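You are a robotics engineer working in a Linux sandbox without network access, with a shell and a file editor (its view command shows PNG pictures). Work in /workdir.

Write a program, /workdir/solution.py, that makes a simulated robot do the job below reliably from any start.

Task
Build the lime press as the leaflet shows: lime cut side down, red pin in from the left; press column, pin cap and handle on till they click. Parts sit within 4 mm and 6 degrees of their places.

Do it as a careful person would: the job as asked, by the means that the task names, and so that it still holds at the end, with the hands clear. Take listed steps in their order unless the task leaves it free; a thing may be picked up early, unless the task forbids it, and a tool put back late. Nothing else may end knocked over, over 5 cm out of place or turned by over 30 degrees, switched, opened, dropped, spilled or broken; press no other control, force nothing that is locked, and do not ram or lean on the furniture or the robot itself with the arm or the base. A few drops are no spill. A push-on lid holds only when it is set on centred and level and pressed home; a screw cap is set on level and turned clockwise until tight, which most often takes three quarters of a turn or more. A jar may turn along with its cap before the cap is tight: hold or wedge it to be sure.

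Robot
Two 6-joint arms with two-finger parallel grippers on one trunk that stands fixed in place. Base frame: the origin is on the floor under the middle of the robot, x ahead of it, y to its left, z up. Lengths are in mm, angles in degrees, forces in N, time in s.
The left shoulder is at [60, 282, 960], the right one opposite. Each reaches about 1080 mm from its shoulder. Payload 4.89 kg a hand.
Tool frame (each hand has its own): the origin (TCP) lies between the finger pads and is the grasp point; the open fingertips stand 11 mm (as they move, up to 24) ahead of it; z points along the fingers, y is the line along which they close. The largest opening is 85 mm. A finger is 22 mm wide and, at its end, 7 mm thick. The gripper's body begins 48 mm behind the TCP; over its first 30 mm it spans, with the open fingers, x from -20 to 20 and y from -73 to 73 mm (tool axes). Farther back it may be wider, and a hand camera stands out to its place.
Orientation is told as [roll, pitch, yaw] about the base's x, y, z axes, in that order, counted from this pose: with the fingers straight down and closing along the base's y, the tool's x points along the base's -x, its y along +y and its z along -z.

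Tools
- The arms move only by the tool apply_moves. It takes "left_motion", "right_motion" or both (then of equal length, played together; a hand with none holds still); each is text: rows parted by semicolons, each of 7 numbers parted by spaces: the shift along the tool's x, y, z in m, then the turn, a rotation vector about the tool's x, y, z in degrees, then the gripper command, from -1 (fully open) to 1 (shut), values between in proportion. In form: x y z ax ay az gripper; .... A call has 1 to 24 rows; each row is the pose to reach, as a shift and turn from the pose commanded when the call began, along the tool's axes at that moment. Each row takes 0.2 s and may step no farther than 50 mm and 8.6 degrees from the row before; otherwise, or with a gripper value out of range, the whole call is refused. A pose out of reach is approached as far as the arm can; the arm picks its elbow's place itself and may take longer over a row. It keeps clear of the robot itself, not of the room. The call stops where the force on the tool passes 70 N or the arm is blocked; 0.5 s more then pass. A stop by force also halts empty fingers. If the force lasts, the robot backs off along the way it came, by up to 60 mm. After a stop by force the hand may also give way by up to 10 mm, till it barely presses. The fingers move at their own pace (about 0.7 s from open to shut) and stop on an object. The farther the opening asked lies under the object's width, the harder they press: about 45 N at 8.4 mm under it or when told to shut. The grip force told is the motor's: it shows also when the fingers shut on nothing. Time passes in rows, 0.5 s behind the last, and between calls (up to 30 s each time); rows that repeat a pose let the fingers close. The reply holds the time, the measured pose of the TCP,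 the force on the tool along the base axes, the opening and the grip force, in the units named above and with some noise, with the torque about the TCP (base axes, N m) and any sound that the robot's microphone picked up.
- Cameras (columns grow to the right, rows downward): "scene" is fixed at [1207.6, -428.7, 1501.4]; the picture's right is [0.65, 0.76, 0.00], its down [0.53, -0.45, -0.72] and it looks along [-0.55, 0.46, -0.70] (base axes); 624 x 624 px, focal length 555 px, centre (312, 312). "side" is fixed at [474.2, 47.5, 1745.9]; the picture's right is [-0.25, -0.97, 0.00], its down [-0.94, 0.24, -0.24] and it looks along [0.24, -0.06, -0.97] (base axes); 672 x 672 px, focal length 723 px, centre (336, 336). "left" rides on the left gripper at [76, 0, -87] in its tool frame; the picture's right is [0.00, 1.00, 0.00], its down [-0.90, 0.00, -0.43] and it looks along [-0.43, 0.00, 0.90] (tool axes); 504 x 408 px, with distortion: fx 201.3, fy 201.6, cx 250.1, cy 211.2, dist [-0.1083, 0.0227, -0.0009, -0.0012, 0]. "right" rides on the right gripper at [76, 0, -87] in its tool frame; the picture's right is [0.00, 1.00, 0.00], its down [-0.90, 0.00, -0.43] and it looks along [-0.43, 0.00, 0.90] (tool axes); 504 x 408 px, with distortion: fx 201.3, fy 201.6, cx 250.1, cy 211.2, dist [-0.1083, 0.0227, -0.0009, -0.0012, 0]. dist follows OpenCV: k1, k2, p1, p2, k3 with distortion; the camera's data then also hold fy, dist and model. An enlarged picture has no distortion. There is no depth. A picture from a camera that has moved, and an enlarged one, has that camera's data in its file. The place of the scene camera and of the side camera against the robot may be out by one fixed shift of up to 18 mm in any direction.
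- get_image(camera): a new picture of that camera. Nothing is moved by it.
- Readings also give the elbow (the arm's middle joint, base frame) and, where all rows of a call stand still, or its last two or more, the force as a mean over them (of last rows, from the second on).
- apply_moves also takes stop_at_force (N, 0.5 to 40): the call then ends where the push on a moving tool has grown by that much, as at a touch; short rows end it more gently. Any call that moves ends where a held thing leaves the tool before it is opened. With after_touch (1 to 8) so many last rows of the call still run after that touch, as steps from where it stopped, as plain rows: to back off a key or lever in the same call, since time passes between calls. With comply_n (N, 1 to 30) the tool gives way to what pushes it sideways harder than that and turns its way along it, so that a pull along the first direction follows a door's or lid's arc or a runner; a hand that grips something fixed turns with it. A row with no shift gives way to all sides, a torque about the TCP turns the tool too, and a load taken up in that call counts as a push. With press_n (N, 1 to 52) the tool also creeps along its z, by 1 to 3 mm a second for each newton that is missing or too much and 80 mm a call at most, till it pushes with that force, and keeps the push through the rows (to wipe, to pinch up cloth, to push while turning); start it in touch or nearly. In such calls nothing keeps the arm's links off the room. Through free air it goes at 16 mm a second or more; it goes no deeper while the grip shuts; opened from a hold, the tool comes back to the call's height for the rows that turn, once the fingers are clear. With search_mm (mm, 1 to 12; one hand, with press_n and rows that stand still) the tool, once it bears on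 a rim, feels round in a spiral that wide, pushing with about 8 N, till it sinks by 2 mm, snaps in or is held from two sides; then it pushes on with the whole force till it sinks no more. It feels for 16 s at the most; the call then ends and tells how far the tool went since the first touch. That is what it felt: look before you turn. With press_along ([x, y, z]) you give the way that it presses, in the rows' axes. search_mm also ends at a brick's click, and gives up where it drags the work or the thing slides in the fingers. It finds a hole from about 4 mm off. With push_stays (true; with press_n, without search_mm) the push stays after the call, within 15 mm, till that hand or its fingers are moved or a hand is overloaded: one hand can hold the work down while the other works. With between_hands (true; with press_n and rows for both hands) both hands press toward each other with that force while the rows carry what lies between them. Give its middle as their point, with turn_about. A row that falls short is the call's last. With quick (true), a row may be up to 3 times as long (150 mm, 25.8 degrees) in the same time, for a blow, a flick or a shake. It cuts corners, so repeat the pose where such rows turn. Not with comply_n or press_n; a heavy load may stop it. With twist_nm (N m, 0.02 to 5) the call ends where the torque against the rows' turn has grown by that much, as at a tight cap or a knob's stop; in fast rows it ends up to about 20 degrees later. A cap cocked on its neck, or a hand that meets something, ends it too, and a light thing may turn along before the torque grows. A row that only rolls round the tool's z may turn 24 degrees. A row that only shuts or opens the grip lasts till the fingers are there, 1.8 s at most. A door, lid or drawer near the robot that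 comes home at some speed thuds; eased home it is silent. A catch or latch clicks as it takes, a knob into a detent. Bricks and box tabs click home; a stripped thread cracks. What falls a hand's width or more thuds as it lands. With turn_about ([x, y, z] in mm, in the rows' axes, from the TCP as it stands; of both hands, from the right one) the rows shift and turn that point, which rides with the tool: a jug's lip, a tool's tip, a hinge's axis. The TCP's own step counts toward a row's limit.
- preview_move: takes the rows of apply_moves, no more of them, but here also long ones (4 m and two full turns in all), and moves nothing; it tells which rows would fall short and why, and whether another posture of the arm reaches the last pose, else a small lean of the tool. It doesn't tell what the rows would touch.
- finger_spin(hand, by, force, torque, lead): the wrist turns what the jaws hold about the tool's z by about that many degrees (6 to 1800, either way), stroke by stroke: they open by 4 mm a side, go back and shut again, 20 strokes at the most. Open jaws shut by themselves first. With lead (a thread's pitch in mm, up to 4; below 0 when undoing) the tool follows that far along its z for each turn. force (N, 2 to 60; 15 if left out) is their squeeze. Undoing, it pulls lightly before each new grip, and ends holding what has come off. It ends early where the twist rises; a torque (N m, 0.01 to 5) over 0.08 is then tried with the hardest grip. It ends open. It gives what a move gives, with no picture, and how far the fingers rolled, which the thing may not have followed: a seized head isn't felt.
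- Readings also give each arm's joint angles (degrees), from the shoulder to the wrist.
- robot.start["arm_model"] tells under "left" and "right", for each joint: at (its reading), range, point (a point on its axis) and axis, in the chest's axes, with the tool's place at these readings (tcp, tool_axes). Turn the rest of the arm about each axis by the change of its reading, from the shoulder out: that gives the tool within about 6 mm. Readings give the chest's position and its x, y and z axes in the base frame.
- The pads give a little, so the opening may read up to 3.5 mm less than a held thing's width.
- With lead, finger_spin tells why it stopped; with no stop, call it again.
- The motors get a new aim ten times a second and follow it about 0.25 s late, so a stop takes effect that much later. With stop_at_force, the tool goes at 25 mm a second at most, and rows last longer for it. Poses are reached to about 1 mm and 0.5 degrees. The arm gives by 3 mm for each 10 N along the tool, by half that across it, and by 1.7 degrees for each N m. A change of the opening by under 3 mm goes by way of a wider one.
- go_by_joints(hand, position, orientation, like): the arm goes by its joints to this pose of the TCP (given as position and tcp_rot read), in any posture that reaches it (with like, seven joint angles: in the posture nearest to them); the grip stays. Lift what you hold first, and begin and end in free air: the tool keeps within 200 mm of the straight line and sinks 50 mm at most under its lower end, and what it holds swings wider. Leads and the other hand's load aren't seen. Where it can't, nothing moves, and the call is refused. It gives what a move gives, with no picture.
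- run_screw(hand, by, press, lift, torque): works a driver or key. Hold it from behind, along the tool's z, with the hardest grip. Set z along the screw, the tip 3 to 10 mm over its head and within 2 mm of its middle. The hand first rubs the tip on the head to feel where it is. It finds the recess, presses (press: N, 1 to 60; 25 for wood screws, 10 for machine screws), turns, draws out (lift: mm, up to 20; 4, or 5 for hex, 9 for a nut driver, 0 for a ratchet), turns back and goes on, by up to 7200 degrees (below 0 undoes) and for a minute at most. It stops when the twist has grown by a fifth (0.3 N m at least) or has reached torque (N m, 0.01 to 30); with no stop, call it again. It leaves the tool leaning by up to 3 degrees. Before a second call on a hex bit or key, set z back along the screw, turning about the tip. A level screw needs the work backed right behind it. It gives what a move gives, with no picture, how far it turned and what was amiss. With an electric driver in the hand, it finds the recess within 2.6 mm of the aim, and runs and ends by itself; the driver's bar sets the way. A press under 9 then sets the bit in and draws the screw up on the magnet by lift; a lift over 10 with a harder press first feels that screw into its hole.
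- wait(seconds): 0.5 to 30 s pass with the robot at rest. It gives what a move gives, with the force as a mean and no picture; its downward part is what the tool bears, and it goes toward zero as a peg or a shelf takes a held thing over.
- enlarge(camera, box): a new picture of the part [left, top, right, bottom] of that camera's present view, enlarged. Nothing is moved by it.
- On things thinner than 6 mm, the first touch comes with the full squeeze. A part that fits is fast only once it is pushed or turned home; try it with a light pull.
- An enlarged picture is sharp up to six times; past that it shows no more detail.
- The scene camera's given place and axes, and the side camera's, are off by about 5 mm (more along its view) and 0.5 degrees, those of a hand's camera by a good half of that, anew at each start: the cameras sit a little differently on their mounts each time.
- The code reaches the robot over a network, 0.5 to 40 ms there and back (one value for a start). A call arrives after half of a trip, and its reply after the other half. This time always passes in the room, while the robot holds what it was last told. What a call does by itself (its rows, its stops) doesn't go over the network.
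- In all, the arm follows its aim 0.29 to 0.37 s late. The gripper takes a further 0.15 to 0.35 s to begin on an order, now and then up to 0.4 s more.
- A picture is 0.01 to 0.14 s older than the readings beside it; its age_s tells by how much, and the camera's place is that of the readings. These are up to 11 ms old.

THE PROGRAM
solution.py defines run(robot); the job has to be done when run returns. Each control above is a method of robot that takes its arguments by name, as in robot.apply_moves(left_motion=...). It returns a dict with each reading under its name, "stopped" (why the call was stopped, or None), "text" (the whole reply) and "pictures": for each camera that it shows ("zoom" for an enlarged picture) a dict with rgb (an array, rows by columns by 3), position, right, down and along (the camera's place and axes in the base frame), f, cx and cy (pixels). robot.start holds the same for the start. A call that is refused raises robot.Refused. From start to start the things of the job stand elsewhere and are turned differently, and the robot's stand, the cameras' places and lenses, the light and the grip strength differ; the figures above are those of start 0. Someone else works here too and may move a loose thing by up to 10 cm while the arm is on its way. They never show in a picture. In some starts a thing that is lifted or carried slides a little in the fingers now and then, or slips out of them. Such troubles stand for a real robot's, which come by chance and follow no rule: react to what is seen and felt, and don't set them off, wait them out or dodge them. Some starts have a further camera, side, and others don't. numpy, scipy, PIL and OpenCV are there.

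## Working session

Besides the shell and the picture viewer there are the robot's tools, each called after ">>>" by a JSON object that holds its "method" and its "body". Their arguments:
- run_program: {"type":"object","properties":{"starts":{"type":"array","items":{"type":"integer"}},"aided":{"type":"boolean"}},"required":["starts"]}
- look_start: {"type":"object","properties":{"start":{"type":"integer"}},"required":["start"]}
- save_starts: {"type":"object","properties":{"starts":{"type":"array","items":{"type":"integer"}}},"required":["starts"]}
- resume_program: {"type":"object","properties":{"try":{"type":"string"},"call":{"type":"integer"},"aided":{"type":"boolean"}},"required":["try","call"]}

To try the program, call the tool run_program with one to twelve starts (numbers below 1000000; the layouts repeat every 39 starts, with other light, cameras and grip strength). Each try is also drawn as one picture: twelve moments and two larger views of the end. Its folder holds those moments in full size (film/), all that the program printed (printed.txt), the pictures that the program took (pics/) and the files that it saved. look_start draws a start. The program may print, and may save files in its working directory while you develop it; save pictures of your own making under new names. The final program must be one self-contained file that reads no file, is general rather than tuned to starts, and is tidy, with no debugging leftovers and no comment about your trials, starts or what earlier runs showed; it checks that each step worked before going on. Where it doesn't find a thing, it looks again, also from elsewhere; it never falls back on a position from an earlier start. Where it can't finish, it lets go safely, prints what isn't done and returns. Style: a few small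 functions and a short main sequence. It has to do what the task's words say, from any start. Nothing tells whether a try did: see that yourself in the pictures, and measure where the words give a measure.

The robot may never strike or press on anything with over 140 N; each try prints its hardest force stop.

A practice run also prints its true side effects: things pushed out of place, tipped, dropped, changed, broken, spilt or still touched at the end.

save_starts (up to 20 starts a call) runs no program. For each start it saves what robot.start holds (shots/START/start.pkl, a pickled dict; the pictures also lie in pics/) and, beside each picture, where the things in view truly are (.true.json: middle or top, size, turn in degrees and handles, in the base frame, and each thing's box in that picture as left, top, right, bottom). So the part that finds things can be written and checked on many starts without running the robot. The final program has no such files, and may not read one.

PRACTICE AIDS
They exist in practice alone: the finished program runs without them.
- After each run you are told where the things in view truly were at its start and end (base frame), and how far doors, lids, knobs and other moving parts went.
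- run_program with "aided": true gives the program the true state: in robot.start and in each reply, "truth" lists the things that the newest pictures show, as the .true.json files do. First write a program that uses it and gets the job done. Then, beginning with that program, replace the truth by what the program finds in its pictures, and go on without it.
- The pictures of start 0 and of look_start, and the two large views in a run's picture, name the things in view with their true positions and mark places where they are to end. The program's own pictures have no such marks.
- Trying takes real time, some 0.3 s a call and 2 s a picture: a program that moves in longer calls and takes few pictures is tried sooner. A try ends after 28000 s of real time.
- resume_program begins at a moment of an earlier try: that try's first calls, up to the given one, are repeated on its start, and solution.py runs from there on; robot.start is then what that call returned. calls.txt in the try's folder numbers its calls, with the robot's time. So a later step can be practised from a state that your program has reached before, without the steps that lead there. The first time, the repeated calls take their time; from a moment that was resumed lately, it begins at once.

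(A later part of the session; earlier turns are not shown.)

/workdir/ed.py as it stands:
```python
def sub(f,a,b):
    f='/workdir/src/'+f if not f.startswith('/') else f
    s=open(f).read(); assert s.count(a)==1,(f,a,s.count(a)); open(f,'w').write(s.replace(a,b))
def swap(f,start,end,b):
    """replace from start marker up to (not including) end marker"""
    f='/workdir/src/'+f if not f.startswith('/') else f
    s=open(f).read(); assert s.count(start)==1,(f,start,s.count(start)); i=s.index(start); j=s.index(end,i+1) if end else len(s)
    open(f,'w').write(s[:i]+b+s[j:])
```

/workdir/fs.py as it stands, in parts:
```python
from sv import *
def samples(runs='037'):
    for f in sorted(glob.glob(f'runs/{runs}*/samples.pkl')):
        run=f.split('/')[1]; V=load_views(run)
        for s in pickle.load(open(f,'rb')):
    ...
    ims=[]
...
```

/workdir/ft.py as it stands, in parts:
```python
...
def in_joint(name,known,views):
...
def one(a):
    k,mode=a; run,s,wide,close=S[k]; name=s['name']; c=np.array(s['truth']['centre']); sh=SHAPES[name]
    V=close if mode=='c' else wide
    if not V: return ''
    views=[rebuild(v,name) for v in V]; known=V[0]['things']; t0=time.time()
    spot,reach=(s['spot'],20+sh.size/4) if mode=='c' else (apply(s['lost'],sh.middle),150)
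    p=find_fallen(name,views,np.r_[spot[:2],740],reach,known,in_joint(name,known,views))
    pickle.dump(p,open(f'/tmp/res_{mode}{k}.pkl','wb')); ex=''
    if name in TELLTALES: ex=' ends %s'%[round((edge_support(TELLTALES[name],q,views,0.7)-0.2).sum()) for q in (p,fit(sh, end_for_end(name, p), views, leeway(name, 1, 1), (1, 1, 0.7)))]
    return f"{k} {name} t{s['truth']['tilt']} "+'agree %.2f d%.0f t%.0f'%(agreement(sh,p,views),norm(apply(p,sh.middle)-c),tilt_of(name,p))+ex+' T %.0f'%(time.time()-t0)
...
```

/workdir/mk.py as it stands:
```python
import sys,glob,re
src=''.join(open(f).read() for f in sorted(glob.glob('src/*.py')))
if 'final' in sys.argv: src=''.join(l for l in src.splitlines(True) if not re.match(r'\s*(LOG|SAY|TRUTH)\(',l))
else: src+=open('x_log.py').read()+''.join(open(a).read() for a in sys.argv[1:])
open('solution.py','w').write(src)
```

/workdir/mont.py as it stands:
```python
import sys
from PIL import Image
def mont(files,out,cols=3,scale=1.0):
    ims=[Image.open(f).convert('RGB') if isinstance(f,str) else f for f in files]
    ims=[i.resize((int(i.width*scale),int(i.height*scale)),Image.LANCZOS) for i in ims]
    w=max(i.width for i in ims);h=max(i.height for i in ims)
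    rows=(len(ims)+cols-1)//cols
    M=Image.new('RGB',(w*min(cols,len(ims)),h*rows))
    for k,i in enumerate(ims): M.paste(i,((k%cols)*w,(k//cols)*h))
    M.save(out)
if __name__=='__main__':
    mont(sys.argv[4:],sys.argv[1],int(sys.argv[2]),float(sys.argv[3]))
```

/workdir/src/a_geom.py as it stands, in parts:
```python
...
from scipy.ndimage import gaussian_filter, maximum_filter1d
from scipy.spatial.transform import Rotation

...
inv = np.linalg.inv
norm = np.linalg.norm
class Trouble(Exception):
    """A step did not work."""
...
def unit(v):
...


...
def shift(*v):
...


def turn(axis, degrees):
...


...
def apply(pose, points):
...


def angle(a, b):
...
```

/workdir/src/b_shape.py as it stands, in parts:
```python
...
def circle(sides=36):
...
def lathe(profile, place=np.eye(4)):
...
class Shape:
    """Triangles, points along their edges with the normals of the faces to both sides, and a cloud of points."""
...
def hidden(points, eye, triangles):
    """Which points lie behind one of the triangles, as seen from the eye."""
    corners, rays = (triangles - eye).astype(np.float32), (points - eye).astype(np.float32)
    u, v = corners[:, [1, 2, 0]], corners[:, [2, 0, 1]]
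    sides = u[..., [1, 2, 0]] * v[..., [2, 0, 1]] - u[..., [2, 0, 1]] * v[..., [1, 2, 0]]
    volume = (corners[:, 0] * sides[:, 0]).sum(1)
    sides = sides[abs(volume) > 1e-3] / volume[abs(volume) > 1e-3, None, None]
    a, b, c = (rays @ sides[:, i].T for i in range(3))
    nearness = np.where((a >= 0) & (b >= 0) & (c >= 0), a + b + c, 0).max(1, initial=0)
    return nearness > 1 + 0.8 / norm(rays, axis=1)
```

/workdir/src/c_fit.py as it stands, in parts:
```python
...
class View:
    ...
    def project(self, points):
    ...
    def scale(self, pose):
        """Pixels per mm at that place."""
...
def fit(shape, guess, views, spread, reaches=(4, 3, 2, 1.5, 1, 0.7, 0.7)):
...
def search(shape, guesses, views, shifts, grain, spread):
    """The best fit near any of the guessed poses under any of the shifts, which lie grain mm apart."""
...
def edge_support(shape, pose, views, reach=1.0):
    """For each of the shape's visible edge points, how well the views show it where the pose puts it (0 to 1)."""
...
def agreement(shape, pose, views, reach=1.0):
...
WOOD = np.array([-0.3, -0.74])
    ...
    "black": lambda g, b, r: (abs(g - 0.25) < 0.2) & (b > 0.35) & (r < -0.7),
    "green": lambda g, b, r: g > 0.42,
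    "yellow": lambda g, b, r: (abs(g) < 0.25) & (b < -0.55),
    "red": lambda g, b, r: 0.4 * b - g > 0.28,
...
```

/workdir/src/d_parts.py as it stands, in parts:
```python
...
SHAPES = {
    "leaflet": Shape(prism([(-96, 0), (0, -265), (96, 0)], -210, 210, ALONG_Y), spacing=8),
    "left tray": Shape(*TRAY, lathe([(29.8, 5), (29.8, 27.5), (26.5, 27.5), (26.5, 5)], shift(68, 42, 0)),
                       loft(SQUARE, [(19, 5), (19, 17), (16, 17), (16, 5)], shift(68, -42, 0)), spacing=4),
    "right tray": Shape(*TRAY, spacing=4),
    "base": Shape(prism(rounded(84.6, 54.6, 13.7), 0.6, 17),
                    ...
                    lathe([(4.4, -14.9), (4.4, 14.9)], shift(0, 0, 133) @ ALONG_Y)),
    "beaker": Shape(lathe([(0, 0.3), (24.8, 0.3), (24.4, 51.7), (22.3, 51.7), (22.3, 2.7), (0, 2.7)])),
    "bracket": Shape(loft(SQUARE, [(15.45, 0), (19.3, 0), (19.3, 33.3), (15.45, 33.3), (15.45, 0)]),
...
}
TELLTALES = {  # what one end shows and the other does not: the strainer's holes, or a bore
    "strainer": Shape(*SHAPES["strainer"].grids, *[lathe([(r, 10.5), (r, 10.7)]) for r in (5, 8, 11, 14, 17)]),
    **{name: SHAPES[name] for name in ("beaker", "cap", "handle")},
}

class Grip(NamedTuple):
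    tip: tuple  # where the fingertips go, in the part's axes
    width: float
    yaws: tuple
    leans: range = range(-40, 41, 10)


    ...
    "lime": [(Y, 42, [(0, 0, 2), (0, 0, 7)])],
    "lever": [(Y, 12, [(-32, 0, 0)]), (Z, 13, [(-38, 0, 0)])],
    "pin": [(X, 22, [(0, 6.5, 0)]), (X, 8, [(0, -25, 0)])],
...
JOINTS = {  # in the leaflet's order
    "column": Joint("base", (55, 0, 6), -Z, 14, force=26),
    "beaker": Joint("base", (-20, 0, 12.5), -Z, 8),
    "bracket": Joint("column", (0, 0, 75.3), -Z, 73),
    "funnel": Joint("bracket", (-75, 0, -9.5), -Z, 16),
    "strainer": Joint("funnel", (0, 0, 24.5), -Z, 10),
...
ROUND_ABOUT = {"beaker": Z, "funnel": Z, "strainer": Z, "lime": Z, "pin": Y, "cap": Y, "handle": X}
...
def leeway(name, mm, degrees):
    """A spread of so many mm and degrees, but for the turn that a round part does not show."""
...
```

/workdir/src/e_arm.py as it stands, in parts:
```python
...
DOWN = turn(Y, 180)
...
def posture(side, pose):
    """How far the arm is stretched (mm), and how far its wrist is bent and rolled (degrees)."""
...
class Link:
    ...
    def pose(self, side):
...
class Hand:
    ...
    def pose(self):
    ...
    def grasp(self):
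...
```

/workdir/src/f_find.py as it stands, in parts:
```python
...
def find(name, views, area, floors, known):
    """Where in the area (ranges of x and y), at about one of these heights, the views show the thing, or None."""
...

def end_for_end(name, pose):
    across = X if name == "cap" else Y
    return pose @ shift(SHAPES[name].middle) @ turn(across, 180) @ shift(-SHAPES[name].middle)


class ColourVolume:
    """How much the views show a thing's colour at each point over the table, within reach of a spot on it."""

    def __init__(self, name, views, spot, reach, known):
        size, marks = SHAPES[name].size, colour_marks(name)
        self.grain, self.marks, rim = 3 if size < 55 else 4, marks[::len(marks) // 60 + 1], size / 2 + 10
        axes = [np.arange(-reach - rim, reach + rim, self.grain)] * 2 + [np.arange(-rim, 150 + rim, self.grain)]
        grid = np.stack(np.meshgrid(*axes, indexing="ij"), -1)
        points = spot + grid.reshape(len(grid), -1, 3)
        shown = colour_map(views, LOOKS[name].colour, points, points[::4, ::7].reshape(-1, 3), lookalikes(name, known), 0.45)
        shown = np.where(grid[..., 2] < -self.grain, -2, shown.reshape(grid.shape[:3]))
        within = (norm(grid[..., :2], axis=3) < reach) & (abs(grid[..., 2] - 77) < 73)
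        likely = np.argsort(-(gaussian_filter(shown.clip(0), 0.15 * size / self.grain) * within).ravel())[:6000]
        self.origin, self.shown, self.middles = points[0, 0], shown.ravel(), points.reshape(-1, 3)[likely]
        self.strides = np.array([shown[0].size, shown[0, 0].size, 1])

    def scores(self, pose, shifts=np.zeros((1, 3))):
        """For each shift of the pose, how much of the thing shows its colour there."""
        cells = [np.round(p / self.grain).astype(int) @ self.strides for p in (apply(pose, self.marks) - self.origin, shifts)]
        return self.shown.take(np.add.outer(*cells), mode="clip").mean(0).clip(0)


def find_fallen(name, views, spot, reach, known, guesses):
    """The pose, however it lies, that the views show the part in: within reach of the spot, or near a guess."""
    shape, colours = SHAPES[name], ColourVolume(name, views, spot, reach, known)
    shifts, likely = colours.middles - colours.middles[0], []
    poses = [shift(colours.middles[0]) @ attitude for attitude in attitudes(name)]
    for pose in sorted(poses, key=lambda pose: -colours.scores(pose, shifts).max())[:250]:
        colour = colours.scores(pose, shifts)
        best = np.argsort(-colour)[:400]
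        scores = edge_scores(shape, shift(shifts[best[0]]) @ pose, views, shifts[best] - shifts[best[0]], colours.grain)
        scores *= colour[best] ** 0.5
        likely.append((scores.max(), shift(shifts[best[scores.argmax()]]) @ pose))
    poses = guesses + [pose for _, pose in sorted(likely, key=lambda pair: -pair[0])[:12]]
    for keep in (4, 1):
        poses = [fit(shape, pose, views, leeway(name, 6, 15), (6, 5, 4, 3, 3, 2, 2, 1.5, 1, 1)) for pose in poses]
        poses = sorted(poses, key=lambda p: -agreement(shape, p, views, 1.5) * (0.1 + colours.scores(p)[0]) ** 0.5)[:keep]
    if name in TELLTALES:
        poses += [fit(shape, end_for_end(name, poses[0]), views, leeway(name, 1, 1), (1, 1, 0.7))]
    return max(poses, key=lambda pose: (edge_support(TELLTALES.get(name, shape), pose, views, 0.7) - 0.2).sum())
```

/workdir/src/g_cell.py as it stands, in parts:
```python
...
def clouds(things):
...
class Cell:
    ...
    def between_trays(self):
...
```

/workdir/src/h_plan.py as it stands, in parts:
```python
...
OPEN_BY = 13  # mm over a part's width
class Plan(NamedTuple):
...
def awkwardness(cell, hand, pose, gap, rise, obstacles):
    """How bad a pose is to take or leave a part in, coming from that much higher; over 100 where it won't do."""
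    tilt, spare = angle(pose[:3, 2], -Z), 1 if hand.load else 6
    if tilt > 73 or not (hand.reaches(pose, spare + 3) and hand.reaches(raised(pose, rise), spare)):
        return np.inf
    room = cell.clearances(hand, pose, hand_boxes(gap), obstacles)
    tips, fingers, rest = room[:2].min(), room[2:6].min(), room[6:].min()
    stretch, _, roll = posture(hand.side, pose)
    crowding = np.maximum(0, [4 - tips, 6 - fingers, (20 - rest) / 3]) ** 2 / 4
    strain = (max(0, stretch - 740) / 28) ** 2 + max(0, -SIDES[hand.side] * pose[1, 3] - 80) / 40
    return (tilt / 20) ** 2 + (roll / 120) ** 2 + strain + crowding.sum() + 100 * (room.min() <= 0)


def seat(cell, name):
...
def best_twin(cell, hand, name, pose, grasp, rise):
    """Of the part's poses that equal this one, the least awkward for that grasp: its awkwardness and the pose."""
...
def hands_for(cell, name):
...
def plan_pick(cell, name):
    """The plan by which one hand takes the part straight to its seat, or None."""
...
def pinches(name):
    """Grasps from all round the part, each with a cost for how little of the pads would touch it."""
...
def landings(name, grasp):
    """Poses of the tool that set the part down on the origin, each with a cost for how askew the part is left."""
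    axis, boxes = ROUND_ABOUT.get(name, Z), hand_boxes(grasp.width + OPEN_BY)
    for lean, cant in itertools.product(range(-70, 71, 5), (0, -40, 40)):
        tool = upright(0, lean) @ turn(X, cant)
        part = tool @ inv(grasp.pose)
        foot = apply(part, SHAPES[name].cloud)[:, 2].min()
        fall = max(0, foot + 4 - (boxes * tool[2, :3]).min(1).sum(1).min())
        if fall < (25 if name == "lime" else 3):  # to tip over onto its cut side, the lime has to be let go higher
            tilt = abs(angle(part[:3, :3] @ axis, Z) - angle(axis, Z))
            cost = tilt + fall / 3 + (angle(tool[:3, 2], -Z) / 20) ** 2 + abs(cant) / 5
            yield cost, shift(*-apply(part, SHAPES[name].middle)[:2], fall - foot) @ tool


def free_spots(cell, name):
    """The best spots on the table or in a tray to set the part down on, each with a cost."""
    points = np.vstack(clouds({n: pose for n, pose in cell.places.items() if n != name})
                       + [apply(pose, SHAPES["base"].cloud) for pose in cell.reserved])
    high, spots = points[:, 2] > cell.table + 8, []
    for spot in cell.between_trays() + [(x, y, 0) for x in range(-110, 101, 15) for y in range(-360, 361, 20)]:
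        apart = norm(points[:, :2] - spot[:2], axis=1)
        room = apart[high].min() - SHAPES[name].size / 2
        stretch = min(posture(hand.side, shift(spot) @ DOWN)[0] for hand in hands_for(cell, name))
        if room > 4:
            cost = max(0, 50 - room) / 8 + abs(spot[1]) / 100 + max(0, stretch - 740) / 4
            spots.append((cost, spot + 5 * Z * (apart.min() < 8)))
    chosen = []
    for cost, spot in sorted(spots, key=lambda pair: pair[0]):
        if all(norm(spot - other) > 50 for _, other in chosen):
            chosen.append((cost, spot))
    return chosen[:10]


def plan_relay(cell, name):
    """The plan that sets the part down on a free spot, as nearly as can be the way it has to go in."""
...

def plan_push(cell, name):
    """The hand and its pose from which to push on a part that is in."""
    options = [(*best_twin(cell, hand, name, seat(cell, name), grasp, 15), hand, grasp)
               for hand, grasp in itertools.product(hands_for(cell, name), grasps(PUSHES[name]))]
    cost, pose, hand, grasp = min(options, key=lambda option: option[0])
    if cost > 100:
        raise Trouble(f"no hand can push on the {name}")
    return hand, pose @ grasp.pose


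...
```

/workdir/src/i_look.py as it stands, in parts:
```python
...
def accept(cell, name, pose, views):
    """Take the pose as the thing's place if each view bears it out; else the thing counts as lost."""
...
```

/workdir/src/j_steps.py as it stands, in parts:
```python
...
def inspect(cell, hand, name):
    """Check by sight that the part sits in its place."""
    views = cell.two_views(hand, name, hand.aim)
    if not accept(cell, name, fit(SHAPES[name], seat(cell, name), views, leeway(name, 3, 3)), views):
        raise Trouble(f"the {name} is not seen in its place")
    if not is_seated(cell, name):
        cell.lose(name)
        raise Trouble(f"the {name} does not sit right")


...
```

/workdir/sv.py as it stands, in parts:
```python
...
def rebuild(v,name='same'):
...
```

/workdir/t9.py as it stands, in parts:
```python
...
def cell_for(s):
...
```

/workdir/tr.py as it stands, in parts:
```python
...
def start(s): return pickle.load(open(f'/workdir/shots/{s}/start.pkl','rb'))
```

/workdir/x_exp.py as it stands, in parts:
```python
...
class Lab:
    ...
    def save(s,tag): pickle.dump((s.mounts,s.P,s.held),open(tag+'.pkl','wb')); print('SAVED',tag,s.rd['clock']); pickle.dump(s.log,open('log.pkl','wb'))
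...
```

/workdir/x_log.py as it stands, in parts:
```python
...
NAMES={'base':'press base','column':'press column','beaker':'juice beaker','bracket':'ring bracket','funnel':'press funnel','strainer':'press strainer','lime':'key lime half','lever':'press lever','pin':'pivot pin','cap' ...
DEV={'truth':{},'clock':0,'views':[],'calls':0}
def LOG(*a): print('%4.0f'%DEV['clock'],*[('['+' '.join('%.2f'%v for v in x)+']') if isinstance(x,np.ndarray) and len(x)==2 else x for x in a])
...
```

View /workdir/v/a.png

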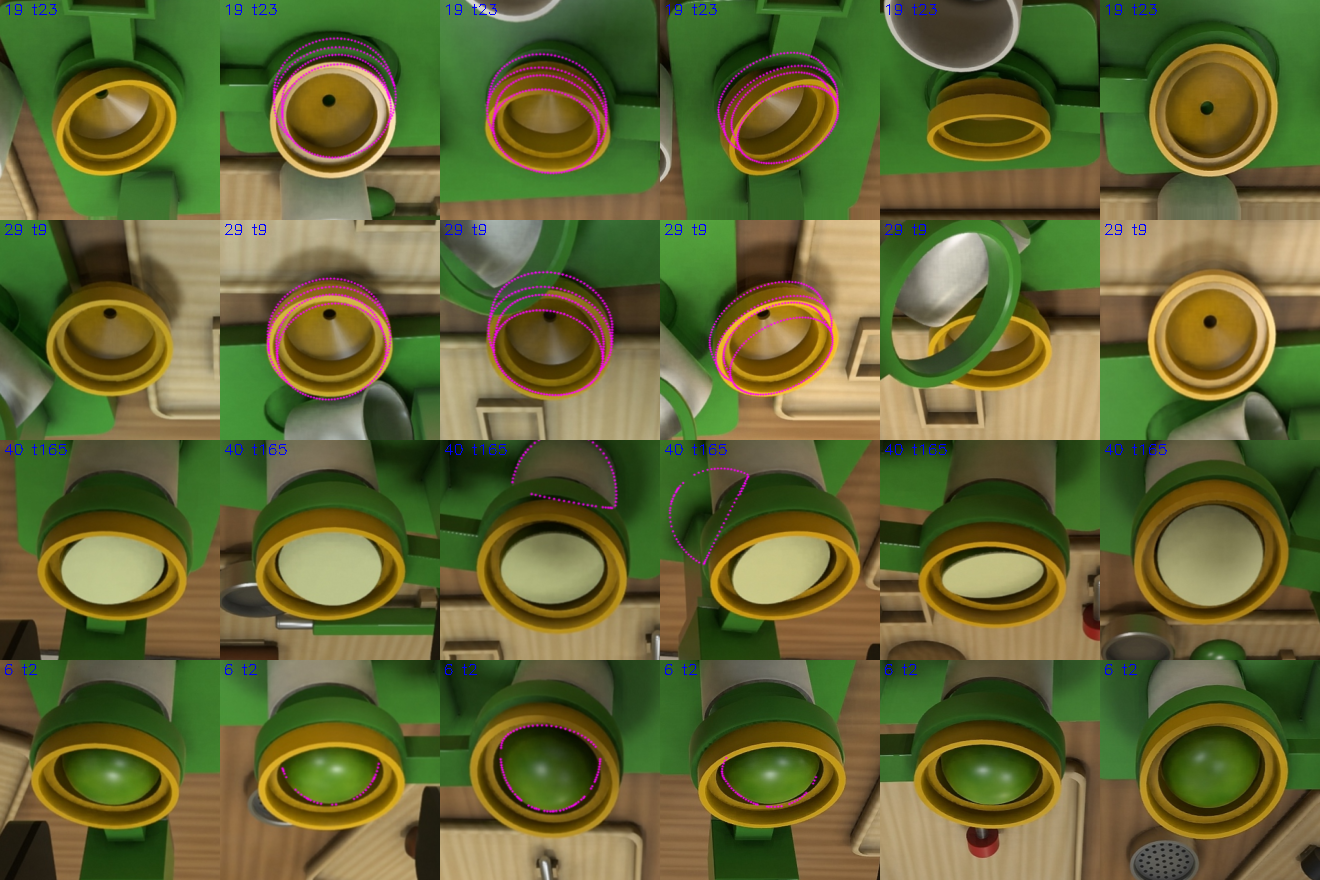

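```bash
cd /workdir; pkill -f ft.py; sleep 1; pkill -f ft.py; tail -n +45 /tmp/c.txt; cat > /tmp/q.py <<'E'
from fs import *
S=list(samples())
for k,(run,s,wide,close) in enumerate(S):
    if s['name']=='lime': print(k,s['truth']['tilt'],s['truth']['centre'])
run,s,wide,close=S[40]
for c in close:
    v=rebuild(c,'lime'); logs=np.log(v.tone+4); ch=logs[...,1:]-logs[...,:1]-WOOD; wood=norm(ch,axis=2)<0.17
    ch-=np.median(ch[wood],0) if wood.sum()>5000 else 0
    px=v.project(np.array(s['truth']['centre'])+(0,0,10)).astype(int); print(ch[px[1],px[0]],v.rgb[px[1],px[0]],wood.sum())
E
PYTHONPATH=. python3 /tmp/q.py
```

```text
Traceback (most recent call last):
  File "/tmp/q.py", line 1, in <module>
    from fs import *
  File "/workdir/fs.py", line 1, in <module>
    from sv import *
  File "/workdir/sv.py", line 3, in <module>
    from dev import *
  File "/workdir/dev.py", line 8, in <module>
    load_src()
    ~~~~~~~~^^
  File "/workdir/dev.py", line 6, in load_src
    if names is None or os.path.basename(f)[0] in names: exec(compile(open(f).read(),f,'exec'),G)
                                                         ~~~~^^^^^^^^^^^^^^^^^^^^^^^^^^^^^^^^^^^^
  File "/workdir/src/a_geom.py", line 8, in <module>
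    import cv2
ModuleNotFoundError: No module named 'cv2'
```

```bash
cd /workdir; ps aux | grep "ft.py" | grep -v grep | wc -l; PYTHONPATH=.:$PYTHONPATH python3 /tmp/q.py
```

```text
0
3 0 [766.0, 9.0, 831.0]
6 2 [722.0, -38.0, 833.0]
38 0 [760.0, -236.0, 756.0]
40 165 [654.0, -30.0, 826.0]
[0.3  0.45] [192 197 141] 77862
[0.31 0.44] [186 194 137] 24240
[0.29 0.41] [174 180 132] 65050
[0.28 0.34] [149 153 102] 25481
[0.27 0.34] [171 175 125] 44997
[0.3  0.42] [201 197 134] 67912
[0.27 0.38] [194 192 131] 34205
[0.28 0.34] [183 181 122] 74336
[0.26 0.36] [142 139  94] 36698
[0.27 0.33] [182 179 126] 59963
```

```bash
cd /workdir; cat > /tmp/p.py <<'E'
from ed import *
sub('c_fit.py','''    "green": lambda g, b, r: g > 0.42,
''','''    "green": lambda g, b, r: (g > 0.42) | (abs(g - 0.29) < 0.05) & (abs(b - 0.38) < 0.1) & (r > -0.3),  # or lime flesh
''')
sub('b_shape.py','''    u, v = corners[:, [1, 2, 0]], corners[:, [2, 0, 1]]
''','''    ahead, spread = unit(rays.sum(0) + 1e-6), corners.reshape(-1, 3)
    for across in (unit(np.cross(ahead, (0.6, 0.8, 0))), unit(np.cross(ahead, (-0.8, 0.6, 0)))):
        slopes = (rays @ across) / np.maximum(rays @ ahead, 1)
        for wall in (across - slopes.max(initial=0) * ahead, slopes.min(initial=0) * ahead - across):
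            corners = corners[((corners @ wall.astype(np.float32)) < 0).any(1)]
    u, v = corners[:, [1, 2, 0]], corners[:, [2, 0, 1]]
''')
sub('b_shape.py','''    ahead, spread = unit(rays.sum(0) + 1e-6), corners.reshape(-1, 3)
''','''    ahead = unit(rays.sum(0) + 1e-6)
''')
swap('f_find.py','def end_for_end','class ColourVolume','''def end_for_end(name, pose):
    return pose @ shift(SHAPES[name].middle) @ turn(np.roll(ROUND_ABOUT[name], 1), 180) @ shift(-SHAPES[name].middle)


''')
swap('f_find.py','''    poses = guesses + [pose for''','''    if name in TELLTALES''','''
    def best_fits(poses, keep):
        poses = [fit(shape, pose, views, leeway(name, 6, 15), (6, 5, 4, 3, 3, 2, 2, 1.5, 1, 1)) for pose in poses]
        return sorted(poses, key=lambda p: -agreement(shape, p, views, 1.5) ** 2 * (0.1 + colours.scores(p)[0]))[:keep]

    poses = best_fits(guesses + [pose for _, pose in sorted(likely, key=lambda pair: -pair[0])[:12]], 4)
    if name in ROUND_ABOUT:
        along = np.outer(np.arange(-18, 19, 2), poses[0][:3, :3] @ ROUND_ABOUT[name])
        poses.append(search(shape, [end_for_end(name, poses[0])], views, along, 2, leeway(name, 4, 8)))
    poses = best_fits(poses, 1)
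''')
sub('/workdir/ft.py','''    p=find_fallen(name,views,np.r_[spot[:2],740],reach,known,in_joint(name,known,views))''','''    g=[q for q in [find(name,views,[(v-reach,v+reach) for v in spot[:2]],[742.5],known)] if q is not None]
    p=find_fallen(name,views,np.r_[spot[:2],740],reach,known,g+in_joint(name,known,views))''')
E
python3 - < /tmp/p.py; python3 ft.py c 19 29 40 44 45 46 47 48
```

```text
19 funnel t23 agree 0.64 d0 t23 T 67
29 funnel t9 agree 0.55 d0 t9 T 67
40 lime t165 agree 0.62 d1 t168 T 71
44 column t21 agree 0.46 d0 t21 T 103
45 beaker t0 agree 0.56 d1 t0 ends [557, 503] T 52
46 bracket t5 agree 0.48 d1 t5 T 84
47 funnel t2 agree 0.61 d0 t1 T 79
48 strainer t2 agree 0.57 d0 t179 ends [944, 795] T 49
```

```bash
cd /workdir; cat > /tmp/q.py <<'E'
from fs import *
import dev; dev.LOG=lambda *a:None
S=list(samples()); ims=[]
for k,(run,s,wide,close) in enumerate(S):
    n=s['name']
    if n in TELLTALES and close:
        p=pickle.load(open(f'/tmp/res_c{k}.pkl','rb')); views=[rebuild(v,n) for v in close]
        q=fit(SHAPES[n], end_for_end(n, p), views, leeway(n, 1, 1), (1, 1, 0.7))
        a,b=[edge_support(TELLTALES[n],x,views,0.7) for x in (p,q)]
        print(k,n,s['truth']['tilt'],round(angle(p[:3,:3]@ROUND_ABOUT[n],Z)),len(a),len(b),[round((a-t).sum()-(b-t).sum()) for t in (0.05,0.08,0.11,0.14,0.2)])
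        if n!='strainer' and 60<angle(p[:3,:3]@ROUND_ABOUT[n],Z)<130 or n=='cap':
            mouth=apply(p,{'beaker':(0,0,52),'cap':(0,0,0),'handle':(0,0,0)}[n]); ax=p[:3,:3]@ROUND_ABOUT[n]
            for sgn in (1,-1):
                v=max(views,key=lambda v:sgn*unit(v.pose[:3,3]-mouth)@ax); im=v.rgb.copy(); cv2.circle(im,tuple(v.project(mouth).astype(int)),3,(255,0,255),-1)
                c=v.project(apply(p,SHAPES[n].middle)); r=int(v.scale(p)*(8+SHAPES[n].size*.6))
                a=cv2.resize(cv2.getRectSubPix(im,(2*r,2*r),tuple(c)),(160,160),interpolation=cv2.INTER_AREA); cv2.putText(a,f"{k} {sgn}",(3,14),0,.5,(0,0,255),1); ims.append(a)
ims+=[0*ims[0]]*(-len(ims)%8)
Image.fromarray(np.vstack([np.hstack(ims[i:i+8]) for i in range(0,len(ims),8)])).save('v/a.png')
E
PYTHONPATH=.:$PYTHONPATH python3 /tmp/q.py
```

```text
2 strainer 0 179 3424 8078 [-541, -402, -262, -123, 157]
5 strainer 0 179 3107 7558 [-569, -435, -302, -168, 99]
8 cap 0 180 657 826 [124, 129, 134, 139, 150]
9 handle 90 91 1919 1739 [4, -1, -6, -12, -23]
11 cap 90 91 665 729 [78, 80, 82, 84, 88]
12 handle 117 62 2143 1949 [104, 98, 92, 86, 75]
14 beaker 0 0 2717 1743 [508, 479, 450, 421, 362]
17 beaker 0 0 2763 1783 [539, 510, 480, 451, 392]
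20 strainer 164 165 3421 7802 [78, 210, 341, 473, 736]
22 beaker 9 8 2801 1816 [581, 552, 522, 493, 434]
25 strainer 32 148 3104 6944 [-510, -395, -280, -165, 66]
27 beaker 78 102 2131 2231 [-2, 1, 4, 7, 13]
30 strainer 157 157 3540 7943 [193, 325, 457, 589, 853]
32 beaker 90 90 2222 2014 [109, 103, 96, 90, 78]
35 strainer 33 148 3379 7368 [-585, -465, -346, -226, 13]
37 strainer 7 173 3220 7828 [-598, -459, -321, -183, 94]
39 strainer 168 168 3424 8004 [172, 309, 447, 584, 859]
43 cap 90 93 672 797 [42, 45, 49, 53, 60]
45 beaker 0 0 2184 1436 [166, 144, 121, 99, 54]
48 strainer 2 179 3410 7899 [-524, -389, -254, -120, 150]
```

View /workdir/v/a.png

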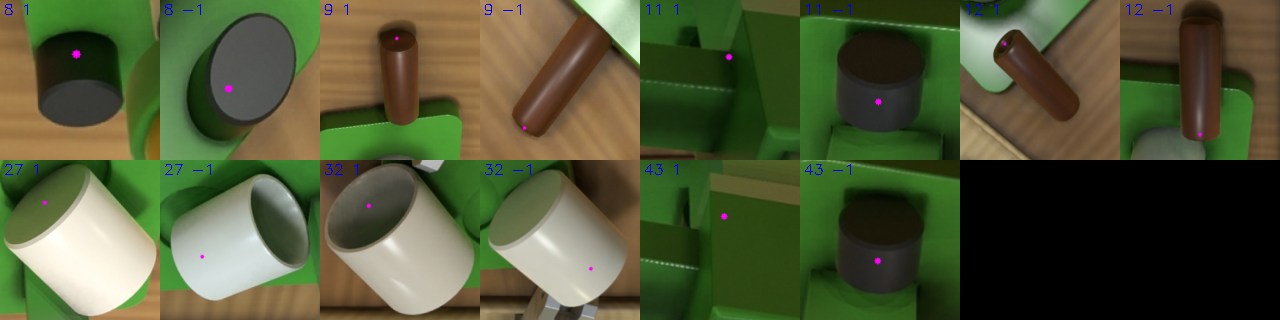

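```bash
cd /workdir; cat > /tmp/p.py <<'E'
from ed import *
swap('d_parts.py','TELLTALES = {','class Grip','''TELLTALES = {  # edges that tell one end from the other (holes or a bore), and how well a true one shows at the least
    "strainer": (Shape(*SHAPES["strainer"].grids, *[lathe([(r, 10.5), (r, 10.7)]) for r in range(5, 18, 3)]), 0.1),
    "beaker": (SHAPES["beaker"], 0.1),
    "cap": (SHAPES["cap"], 0.2),
    "handle": (SHAPES["handle"], 0.3),
}


''')
sub('d_parts.py','lathe([(0, 0.3), (24.8, 0.3), (24.4, 51.7)','lathe([(0, 0.3), (24.8, 0.3), (24.4, 51.7)')
swap('f_find.py','''    poses = best_fits(poses, 1)''',None,'''    return right_way_round(name, best_fits(poses, 1)[0], views)
''')
sub('f_find.py','''class ColourVolume:''','''def right_way_round(name, pose, views):
    """The pose, turned end for end if the views speak for that."""
    if name not in TELLTALES:
        return pose
    turned, (telltales, least) = fit(SHAPES[name], end_for_end(name, pose), views, leeway(name, 1, 1)), TELLTALES[name]
    return max(pose, turned, key=lambda option: (edge_support(telltales, option, views, 0.7) - least).sum())


class ColourVolume:''')
sub('j_steps.py','''    if not accept(cell, name, fit(SHAPES[name], seat(cell, name), views, leeway(name, 3, 3)), views):''','''    pose = right_way_round(name, fit(SHAPES[name], seat(cell, name), views, leeway(name, 3, 3)), views)
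    if not accept(cell, name, pose, views):''')
E
python3 - < /tmp/p.py; cat > t10.py <<'E'
"""offline relay planning for typical fallen attitudes"""
from t9 import *
import dev
CASES={'column':[turn(Y,87)],'beaker':[turn(Y,90),turn(Y,180)],'bracket':[turn(Y,162),turn(X,90),turn(X,180)@turn(Y,18)],'funnel':[turn(Y,180),turn(Y,69)],'strainer':[turn(Y,180),turn(Y,90)],
'lime':[turn(Y,180),turn(Y,165)],'lever':[turn(X,90),turn(X,180),np.eye(4)],'pin':[turn(X,-90),turn(X,10)],'cap':[turn(X,90),turn(X,-90),np.eye(4)],'handle':[np.eye(4)]}
def one(a):
    n,i=a; rng=np.random.default_rng(i+len(n)+int(sys.argv[1])); lay=int(rng.choice([0,6,9,15,18,21,24,36])); c=cell_for(lay)
    for m in JOINTS:
        if m==n: break
        c.places[m]=seat(c,m); c.built.append(m)
    p=turn(Z,rng.uniform(0,360))@CASES[n][i]; del c.places[n]
    pts=np.vstack(clouds(c.places)); pts=pts[pts[:,2]>748]
    for _ in range(500):
        xy=c.places['base'][:2,3]+rng.uniform(-170,170,2)*(0.8,1)-(40,0); q=shift(*(xy-apply(p,SHAPES[n].middle)[:2]),745-apply(p,SHAPES[n].cloud)[:,2].min())@p
        from scipy.spatial import cKDTree
        if cKDTree(pts[:,:2]).query(apply(q,SHAPES[n].cloud[::9])[:,:2])[0].min()>6 and xy[0]>c.between_trays()[0]-150: break
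    c.places[n]=q; out=[f'{n} {i} L{lay} at {xy.round()}:']; t0=time.time()
    dev.LOG=lambda *a: out.append(' '.join(str(x) for x in a[2:]) if a[0]=='relay' else f'| direct {a[2]}' if a[2] else '|')
    try:
        for _ in range(3):
            if plan_pick(c,n): break
            pl=plan_relay(c,n); r=pl.stopover@inv(pl.grasp.pose); ax=ROUND_ABOUT.get(n,Z); tilt=abs(angle(r[:3,:3]@ax,Z)-angle(ax,Z)); out.append('tilt %.0f'%tilt)
            if tilt>8: break
            c.places[n]=r
    except Trouble as e: out.append(str(e))
    return ' '.join(out)+' T%.0f'%(time.time()-t0)
if __name__=='__main__':
    np.set_printoptions(precision=1)
    from multiprocessing import Pool
    for o in Pool(2).imap(one,[(n,i) for n in CASES if n in sys.argv or len(sys.argv)<3 for i in range(len(CASES[n]))]): print(o,flush=True)
E
python3 t10.py 0 2>&1 | cut -c1-230
```

```text
column 0 L15 at [789.  31.]: | no hand can take the column as it lies T8
beaker 0 L15 at [622. -39.]: | direct ('right', 11.2, 52) T1
beaker 1 L36 at [681. -12.]: | right 99 w 49 lean 60 50 to [ 797.6 -345.   763.1] up [-0.9  0.   0.3] tilt 70 T24
bracket 0 L36 at [796. 201.]: | no hand can take the bracket as it lies T7
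bracket 1 L21 at [581.  30.]: | direct ('left', 10.9, 50) T0
bracket 2 L15 at [704. 191.]: | no hand can take the bracket as it lies T9
funnel 0 L15 at [622.  28.]: | right 101 w 51 lean 60 45 to [588.8  27.4 762.8] up [-1.   0.   0.3] tilt 75 T40
funnel 1 L36 at [796. 201.]: | direct ('left', 7.7, 23) T2
strainer 0 L21 at [602.  63.]: | left 102 w 51 lean 60 45 to [609.5  57.  764.4] up [-1.   0.   0.3] tilt 75 T36
strainer 1 L15 at [578.   8.]: | direct ('right', 10.4, 50) T1
lime 0 L21 at [625.  62.]: | left 99 w 42 lean 60 45 to [591.8   0.9 760.3] up [-1.   0.   0.3] tilt 75 T45
lime 1 L21 at [592. -15.]: | left 90 w 42 lean 57 45 to [592.5   0.5 759.1] up [-0.9  0.   0.4] tilt 65 T46
lever 0 L21 at [695. 186.]: | no hand can take the lever as it lies T5
lever 1 L15 at [622.  28.]: | no hand can take the lever as it lies T5
lever 2 L36 at [796. 201.]: | direct ('left', 0.6, 10) T0
pin 0 L24 at [583. -59.]: | left 21 w 8 lean 70 20 to [680.7 158.7 758.1] up [-0.  0. -1.] tilt 0 | direct ('left', 5.1, 28) T13
pin 1 L21 at [625.  62.]: | direct ('left', 4.9, 23) T0
cap 0 L24 at [583. -59.]: | left 21 w 22 lean 60 30 to [662.  152.9 758.8] up [ 0. -0.  1.] tilt 0 | direct ('right', 10.2, 31) T16
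cap 1 L21 at [625.  62.]: | direct ('right', 16.7, 62) T0
cap 2 L21 at [717. -48.]: | right 9 w 22 lean 18 10 to [602.    2.9 750.8] up [-0.  0. -1.] tilt 0 | direct ('right', 5.3, 28) T12
handle 0 L15 at [622.  28.]: | direct ('right', 1.4, 15) T3
```

```bash
cd /workdir; cat > /tmp/p.py <<'E'
from ed import *
sub('h_plan.py','cost = tilt + fall / 3 +','cost = 1.3 * tilt + fall / 12 +')
sub('h_plan.py','100 * (room.min() <= 0)','100 * (room.min() <= 0 or rest < 3)')
swap('h_plan.py','''    for spot in cell.between_trays() +''','''        apart =''','''    for x, y in itertools.product(range(-105, 106, 15), range(-360, 361, 20)):
        spot = cell.between_trays() + (x, y, 0)
''')
sub('h_plan.py','''cost = max(0, 50 - room) / 8 + abs(spot[1]) / 100 + max(0, stretch - 740) / 4''','''cost = (max(0, 50 - room) + max(0, -60 - x)) / 8 + abs(spot[1]) / 100 + max(0, stretch - 740) / 4''')
E
python3 - < /tmp/p.py; cat > /tmp/q.py <<'E'
from t9 import *
c=cell_for(15)
for n,p,xy in (('lever',turn(X,180),(622,28)),('lever',turn(X,90),(622,28)),('bracket',turn(Y,162),(622,28))):
    c=cell_for(15)
    for m in JOINTS:
        if m==n: break
        c.places[m]=seat(c,m)
    p=turn(Z,80)@p
    c.places[n]=shift(*(xy-apply(p,SHAPES[n].middle)[:2]),740-apply(p,SHAPES[n].cloud)[:,2].min())@p
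    G=list(pinches(n)); print(n,len(G),[ (w,sum(g.width==w for _,g in G)) for w in {g.width for _,g in G}])
    ok=[(best_twin(c,h,n,c.places[n],g,45)[0],g,h) for _,g in G for h in c.hands.values()]
    ok=[o for o in ok if o[0]<40]; print(len(ok),[ (round(o[0]),o[1].width,round(min([l[0] for l in landings(n,o[1])],default=-1))) for o in ok[::3]])
    print([(round(a,1),s) for a,s in free_spots(c,n)])
E
PYTHONPATH=.:$PYTHONPATH python3 /tmp/q.py 2>&1 | sed 's/np.float64//g; s/array//g'
```

```text
lever 100 [(12, 60), (13, 40)]
20 [(4, 12, 155), (6, 12, 157), (7, 12, 129), (6, 12, 142), (5, 12, 142), (7, 12, 129), (5, 12, 142)]
[((7.4), ([ 757., -165.,  745.]))]
lever 100 [(12, 60), (13, 40)]
31 [(7, 13, 77), (8, 13, 77), (15, 13, 77), (8, 13, 77), (7, 13, 77), (7, 13, 77), (8, 13, 77), (7, 13, 77), (8, 13, 77), (10, 13, 77), (7, 13, 77)]
[((7.4), ([ 757., -165.,  745.]))]
bracket 312 [(64, 144), (39, 168)]
106 [(9, 39, 129), (5, 39, 142), (7, 39, 129), (8, 39, 116), (1, 64, 142), (0, 64, 129), (2, 64, 103), (3, 64, 90), (7, 64, 69), (14, 64, 108), (6, 64, 116), (3, 64, 142), (2, 64, 155), (4, 64, 149), (7, 64, 136), (12, 64, 110), (5, 64, 77), (4, 64, 90), (1, 64, 116), (1, 64, 129), (2, 64, 155), (0, 64, 142), (1, 64, 116), (1, 64, 103), (5, 64, 77), (11, 64, 56), (5, 64, 129), (2, 64, 142), (2, 64, 162), (5, 64, 149), (9, 64, 123), (15, 64, 110), (3, 64, 90), (3, 64, 103), (0, 64, 129), (1, 64, 142)]
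[]
```

```bash
cd /workdir; cat > /tmp/p.py <<'E'
from ed import *
sub('d_parts.py','"lever": [(Y, 12, [(-32, 0, 0)]),','"lever": [(Y, 12, [(-32, 0, 0), (-32, 0, -8)]),')
swap('h_plan.py','def free_spots','def plan_push','''def free_spots(cell, name, standing):
    """The best spots on the table or in a tray to set the part down on, each with a cost."""
    spots, floors = [], KDTree(np.vstack(clouds({n: p for n, p in cell.places.items() if "tray" in n}))[:, :2])
    for x, y in itertools.product(range(-120, 106, 15), range(-400, 401, 20)):
        spot = cell.between_trays() + (x, y, 0)
        room = standing.query(spot[:2])[0]
        stretch = min(posture(hand.side, shift(spot) @ DOWN)[0] for hand in hands_for(cell, name))
        cost = (max(0, 80 - room) + max(0, -60 - x)) / 8 + abs(spot[1]) / 100 + max(0, stretch - 740) / 4
        spots += [(cost, spot + 5 * Z * (floors.query(spot[:2])[0] < 8))] * int(room > 25)
    chosen = []
    for cost, spot in sorted(spots, key=lambda pair: pair[0]):
        if all(norm(spot - other) > 35 for _, other in chosen):
            chosen.append((cost, spot))
    return chosen[:16]


def plan_relay(cell, name):
    """The plan that sets the part down on a free spot, as nearly as can be the way it has to go in."""
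    options, least, plan = [], np.inf, None
    for (weakness, grasp), hand in itertools.product(pinches(name), cell.hands.values()):
        cost, pose = best_twin(cell, hand, name, cell.places[name], grasp, 45)
        options += [(cost + weakness + askew, Plan(hand, grasp, pose, landing))
                    for askew, landing in (landings(name, grasp) if cost < 40 else ())]
    obstacles = np.vstack(clouds({n: pose for n, pose in cell.places.items() if n != name})
                          + [apply(pose, SHAPES["base"].cloud) for pose in cell.reserved])
    standing, front = KDTree(obstacles[obstacles[:, 2] > cell.table + 8, :2]), ROUND_ABOUT.get(name, X)
    spots, outline = free_spots(cell, name, standing), SHAPES[name].cloud[::8]
    for cost, (hand, grasp, pose, landing) in sorted(options, key=lambda pair: pair[0])[:300]:
        for tool in (turn(Z, yaw) @ landing for yaw in range(0, 360, 15)):
            part = tool @ inv(grasp.pose)
            turned = angle(part[:3, :3] @ front, seat(cell, name)[:3, :3] @ front) / 10 * (1 - front[2])
            for extra, spot in itertools.takewhile(lambda pair: cost + turned + pair[0] < least, spots):
                if standing.query((apply(part, outline) + spot)[:, :2], distance_upper_bound=8)[0].min() > 8:
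                    strain = awkwardness(cell, hand, shift(spot) @ tool, grasp.width + OPEN_BY, 40, obstacles)
                    if strain < min(40, least - cost - turned - extra):
                        least, plan = cost + turned + extra + strain, Plan(hand, grasp, pose, shift(spot) @ tool)
    if not plan:
        raise Trouble(f"no hand can take the {name} as it lies")
    LOG("relay", name, plan.hand.side, round(least), "w", plan.grasp.width, "lean", round(angle((plan.part @ plan.grasp.pose)[:3, 2], -Z)), round(angle(plan.stopover[:3, 2], -Z)), "to", (plan.stopover @ inv(plan.grasp.pose))[:3, 3], "up", (plan.stopover @ inv(plan.grasp.pose))[2, :3])
    return plan


''')
sub('a_geom.py','from scipy.spatial.transform','from scipy.spatial import KDTree\nfrom scipy.spatial.transform')
E
python3 - < /tmp/p.py; python3 t10.py 1 2>&1 | cut -c1-200
```

```text
column 0 L36 at [681. -12.]: | right 23 w 30 lean 47 40 to [ 812.  -385.   739.8] up [-0.  0.  1.] tilt 0 | direct ('right', 6.2, 20) T9
beaker 0 L36 at [676. -17.]: | direct ('right', 10.3, 50) T1
beaker 1 L21 at [602.  63.]: | right 119 w 49 lean 60 50 to [ 628.4 -358.7  763.1] up [-0.9  0.   0.3] tilt 70 T21
bracket 0 L21 at [602.  63.]: | left 106 w 64 lean 42 70 to [831.8 411.  754.8] up [-0.8  0.   0.6] tilt 50 T19
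bracket 1 L15 at [704. 191.]: | direct ('left', 11.1, 40) T0
bracket 2 L24 at [608. -40.]: | left 95 w 39 lean 62 65 to [719.7 224.3 806.2] up [ 0.6 -0.   0.8] tilt 35 T16
funnel 0 L36 at [796. 201.]: | left 128 w 51 lean 50 60 to [755.8 409.3 760.2] up [0.9 0.  0.3] tilt 70 T29
funnel 1 L21 at [602.  63.]: | direct ('left', 9.2, 9) T4
strainer 0 L15 at [578.   8.]: | left 125 w 51 lean 60 45 to [644.5 393.  764.4] up [-1.   0.   0.3] tilt 75 T42
strainer 1 L24 at [ 649. -155.]: | right 55 w 51 lean 25 40 to [ 648.1 -414.   753.4] up [-0.5  0.   0.9] tilt 30 T33
lime 0 L21 at [592. -15.]: | left 120 w 42 lean 60 60 to [686.5 235.  787.9] up [-0.9  0.   0.5] tilt 60 T42
lime 1 L15 at [622.  28.]: | right 105 w 42 lean 66 55 to [ 643.7 -362.8  773.8] up [-0.7  0.   0.7] tilt 45 T58
lever 0 L15 at [609.   8.]: | right 87 w 13 lean 0 40 to [ 813.6 -207.9  769.3] up [0.  0.8 0.6] tilt 50 T21
lever 1 L36 at [796. 201.]: | left 137 w 12 lean 40 70 to [763.5 375.1 750. ] up [-0.9  0.   0.3] tilt 70 T12
lever 2 L21 at [ 710. -121.]: | direct ('right', 0.3, 0) T0
pin 0 L21 at [625.  62.]: | left 21 w 8 lean 70 20 to [685.7 208.7 758.1] up [-0.  0. -1.] tilt 0 | direct ('left', 5.3, 28) T14
pin 1 L21 at [592. -15.]: | left 5 w 8 lean 10 0 to [682.  209.2 755.8] up [-0.  0. -1.] tilt 0 | direct ('left', 5.7, 28) T10
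cap 0 L21 at [625.  62.]: | right 22 w 22 lean 60 30 to [ 757.  -197.1  758.8] up [ 0. -0.  1.] tilt 0 | direct ('right', 4.9, 28) T19
cap 1 L21 at [717. -48.]: | direct ('right', 20.0, 62) T0
cap 2 L15 at [622.  28.]: | right 7 w 22 lean 15 0 to [ 757.  -157.1  755.8] up [0. 0. 1.] tilt 0 | direct ('right', 5.5, 28) T13
handle 0 L36 at [709. -40.]: | direct ('left', 1.2, 18) T2
```

```bash
cd /workdir; cat > x_drop.py <<'E'

DEV['drops']={}
_play=Hand.play
def _dropping_play(self,poses,**o):
    d=DEV['drops']
    if self.load in d and not o:
        t0=DEV.setdefault(('t0',self.load),DEV['clock'])
        left=int((t0+d[self.load]-DEV['clock'])/0.2)
        if left<len(poses):
            name=self.load; left=max(left,0); d.pop(name); gap=self.asked_gap
            if left and (s:=_play(self,poses[:left])): return s
            self.load=None; self.asked_gap=min(85,self.gap+9); _play(self,(poses[left:]+poses[-1:]*3)[:3]); _play(self,[self.aim]*3); self.asked_gap=gap; _play(self,[self.aim]*2)
            self.load=name; self.link.robot.wait(seconds=2)
            t={t['name']:t for t in self.link.robot.get_image(camera='scene').get('truth',[])}.get(NAMES[name])
            print('INJ',name,'t%.0f'%DEV['clock'],self.pose[:3,3].round(),'->',t and (t['centre'],t['yaw'],t['tilt']))
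            raise Trouble('injected')
    return _play(self,poses,**o)
Hand.play=_dropping_play
_real=_run
def _run(robot):
    rng=np.random.default_rng(int(abs(np.sum(robot.start['pictures']['scene']['rgb'],dtype=np.int64))%100000))
    DEV['drops']={n:rng.uniform(1.5,7) for n in rng.choice(list(JOINTS),NDROPS,replace=False)}
    _real(robot)
NDROPS=3
E
python3 mk.py x_drop.py
```

```text
(no output)
```

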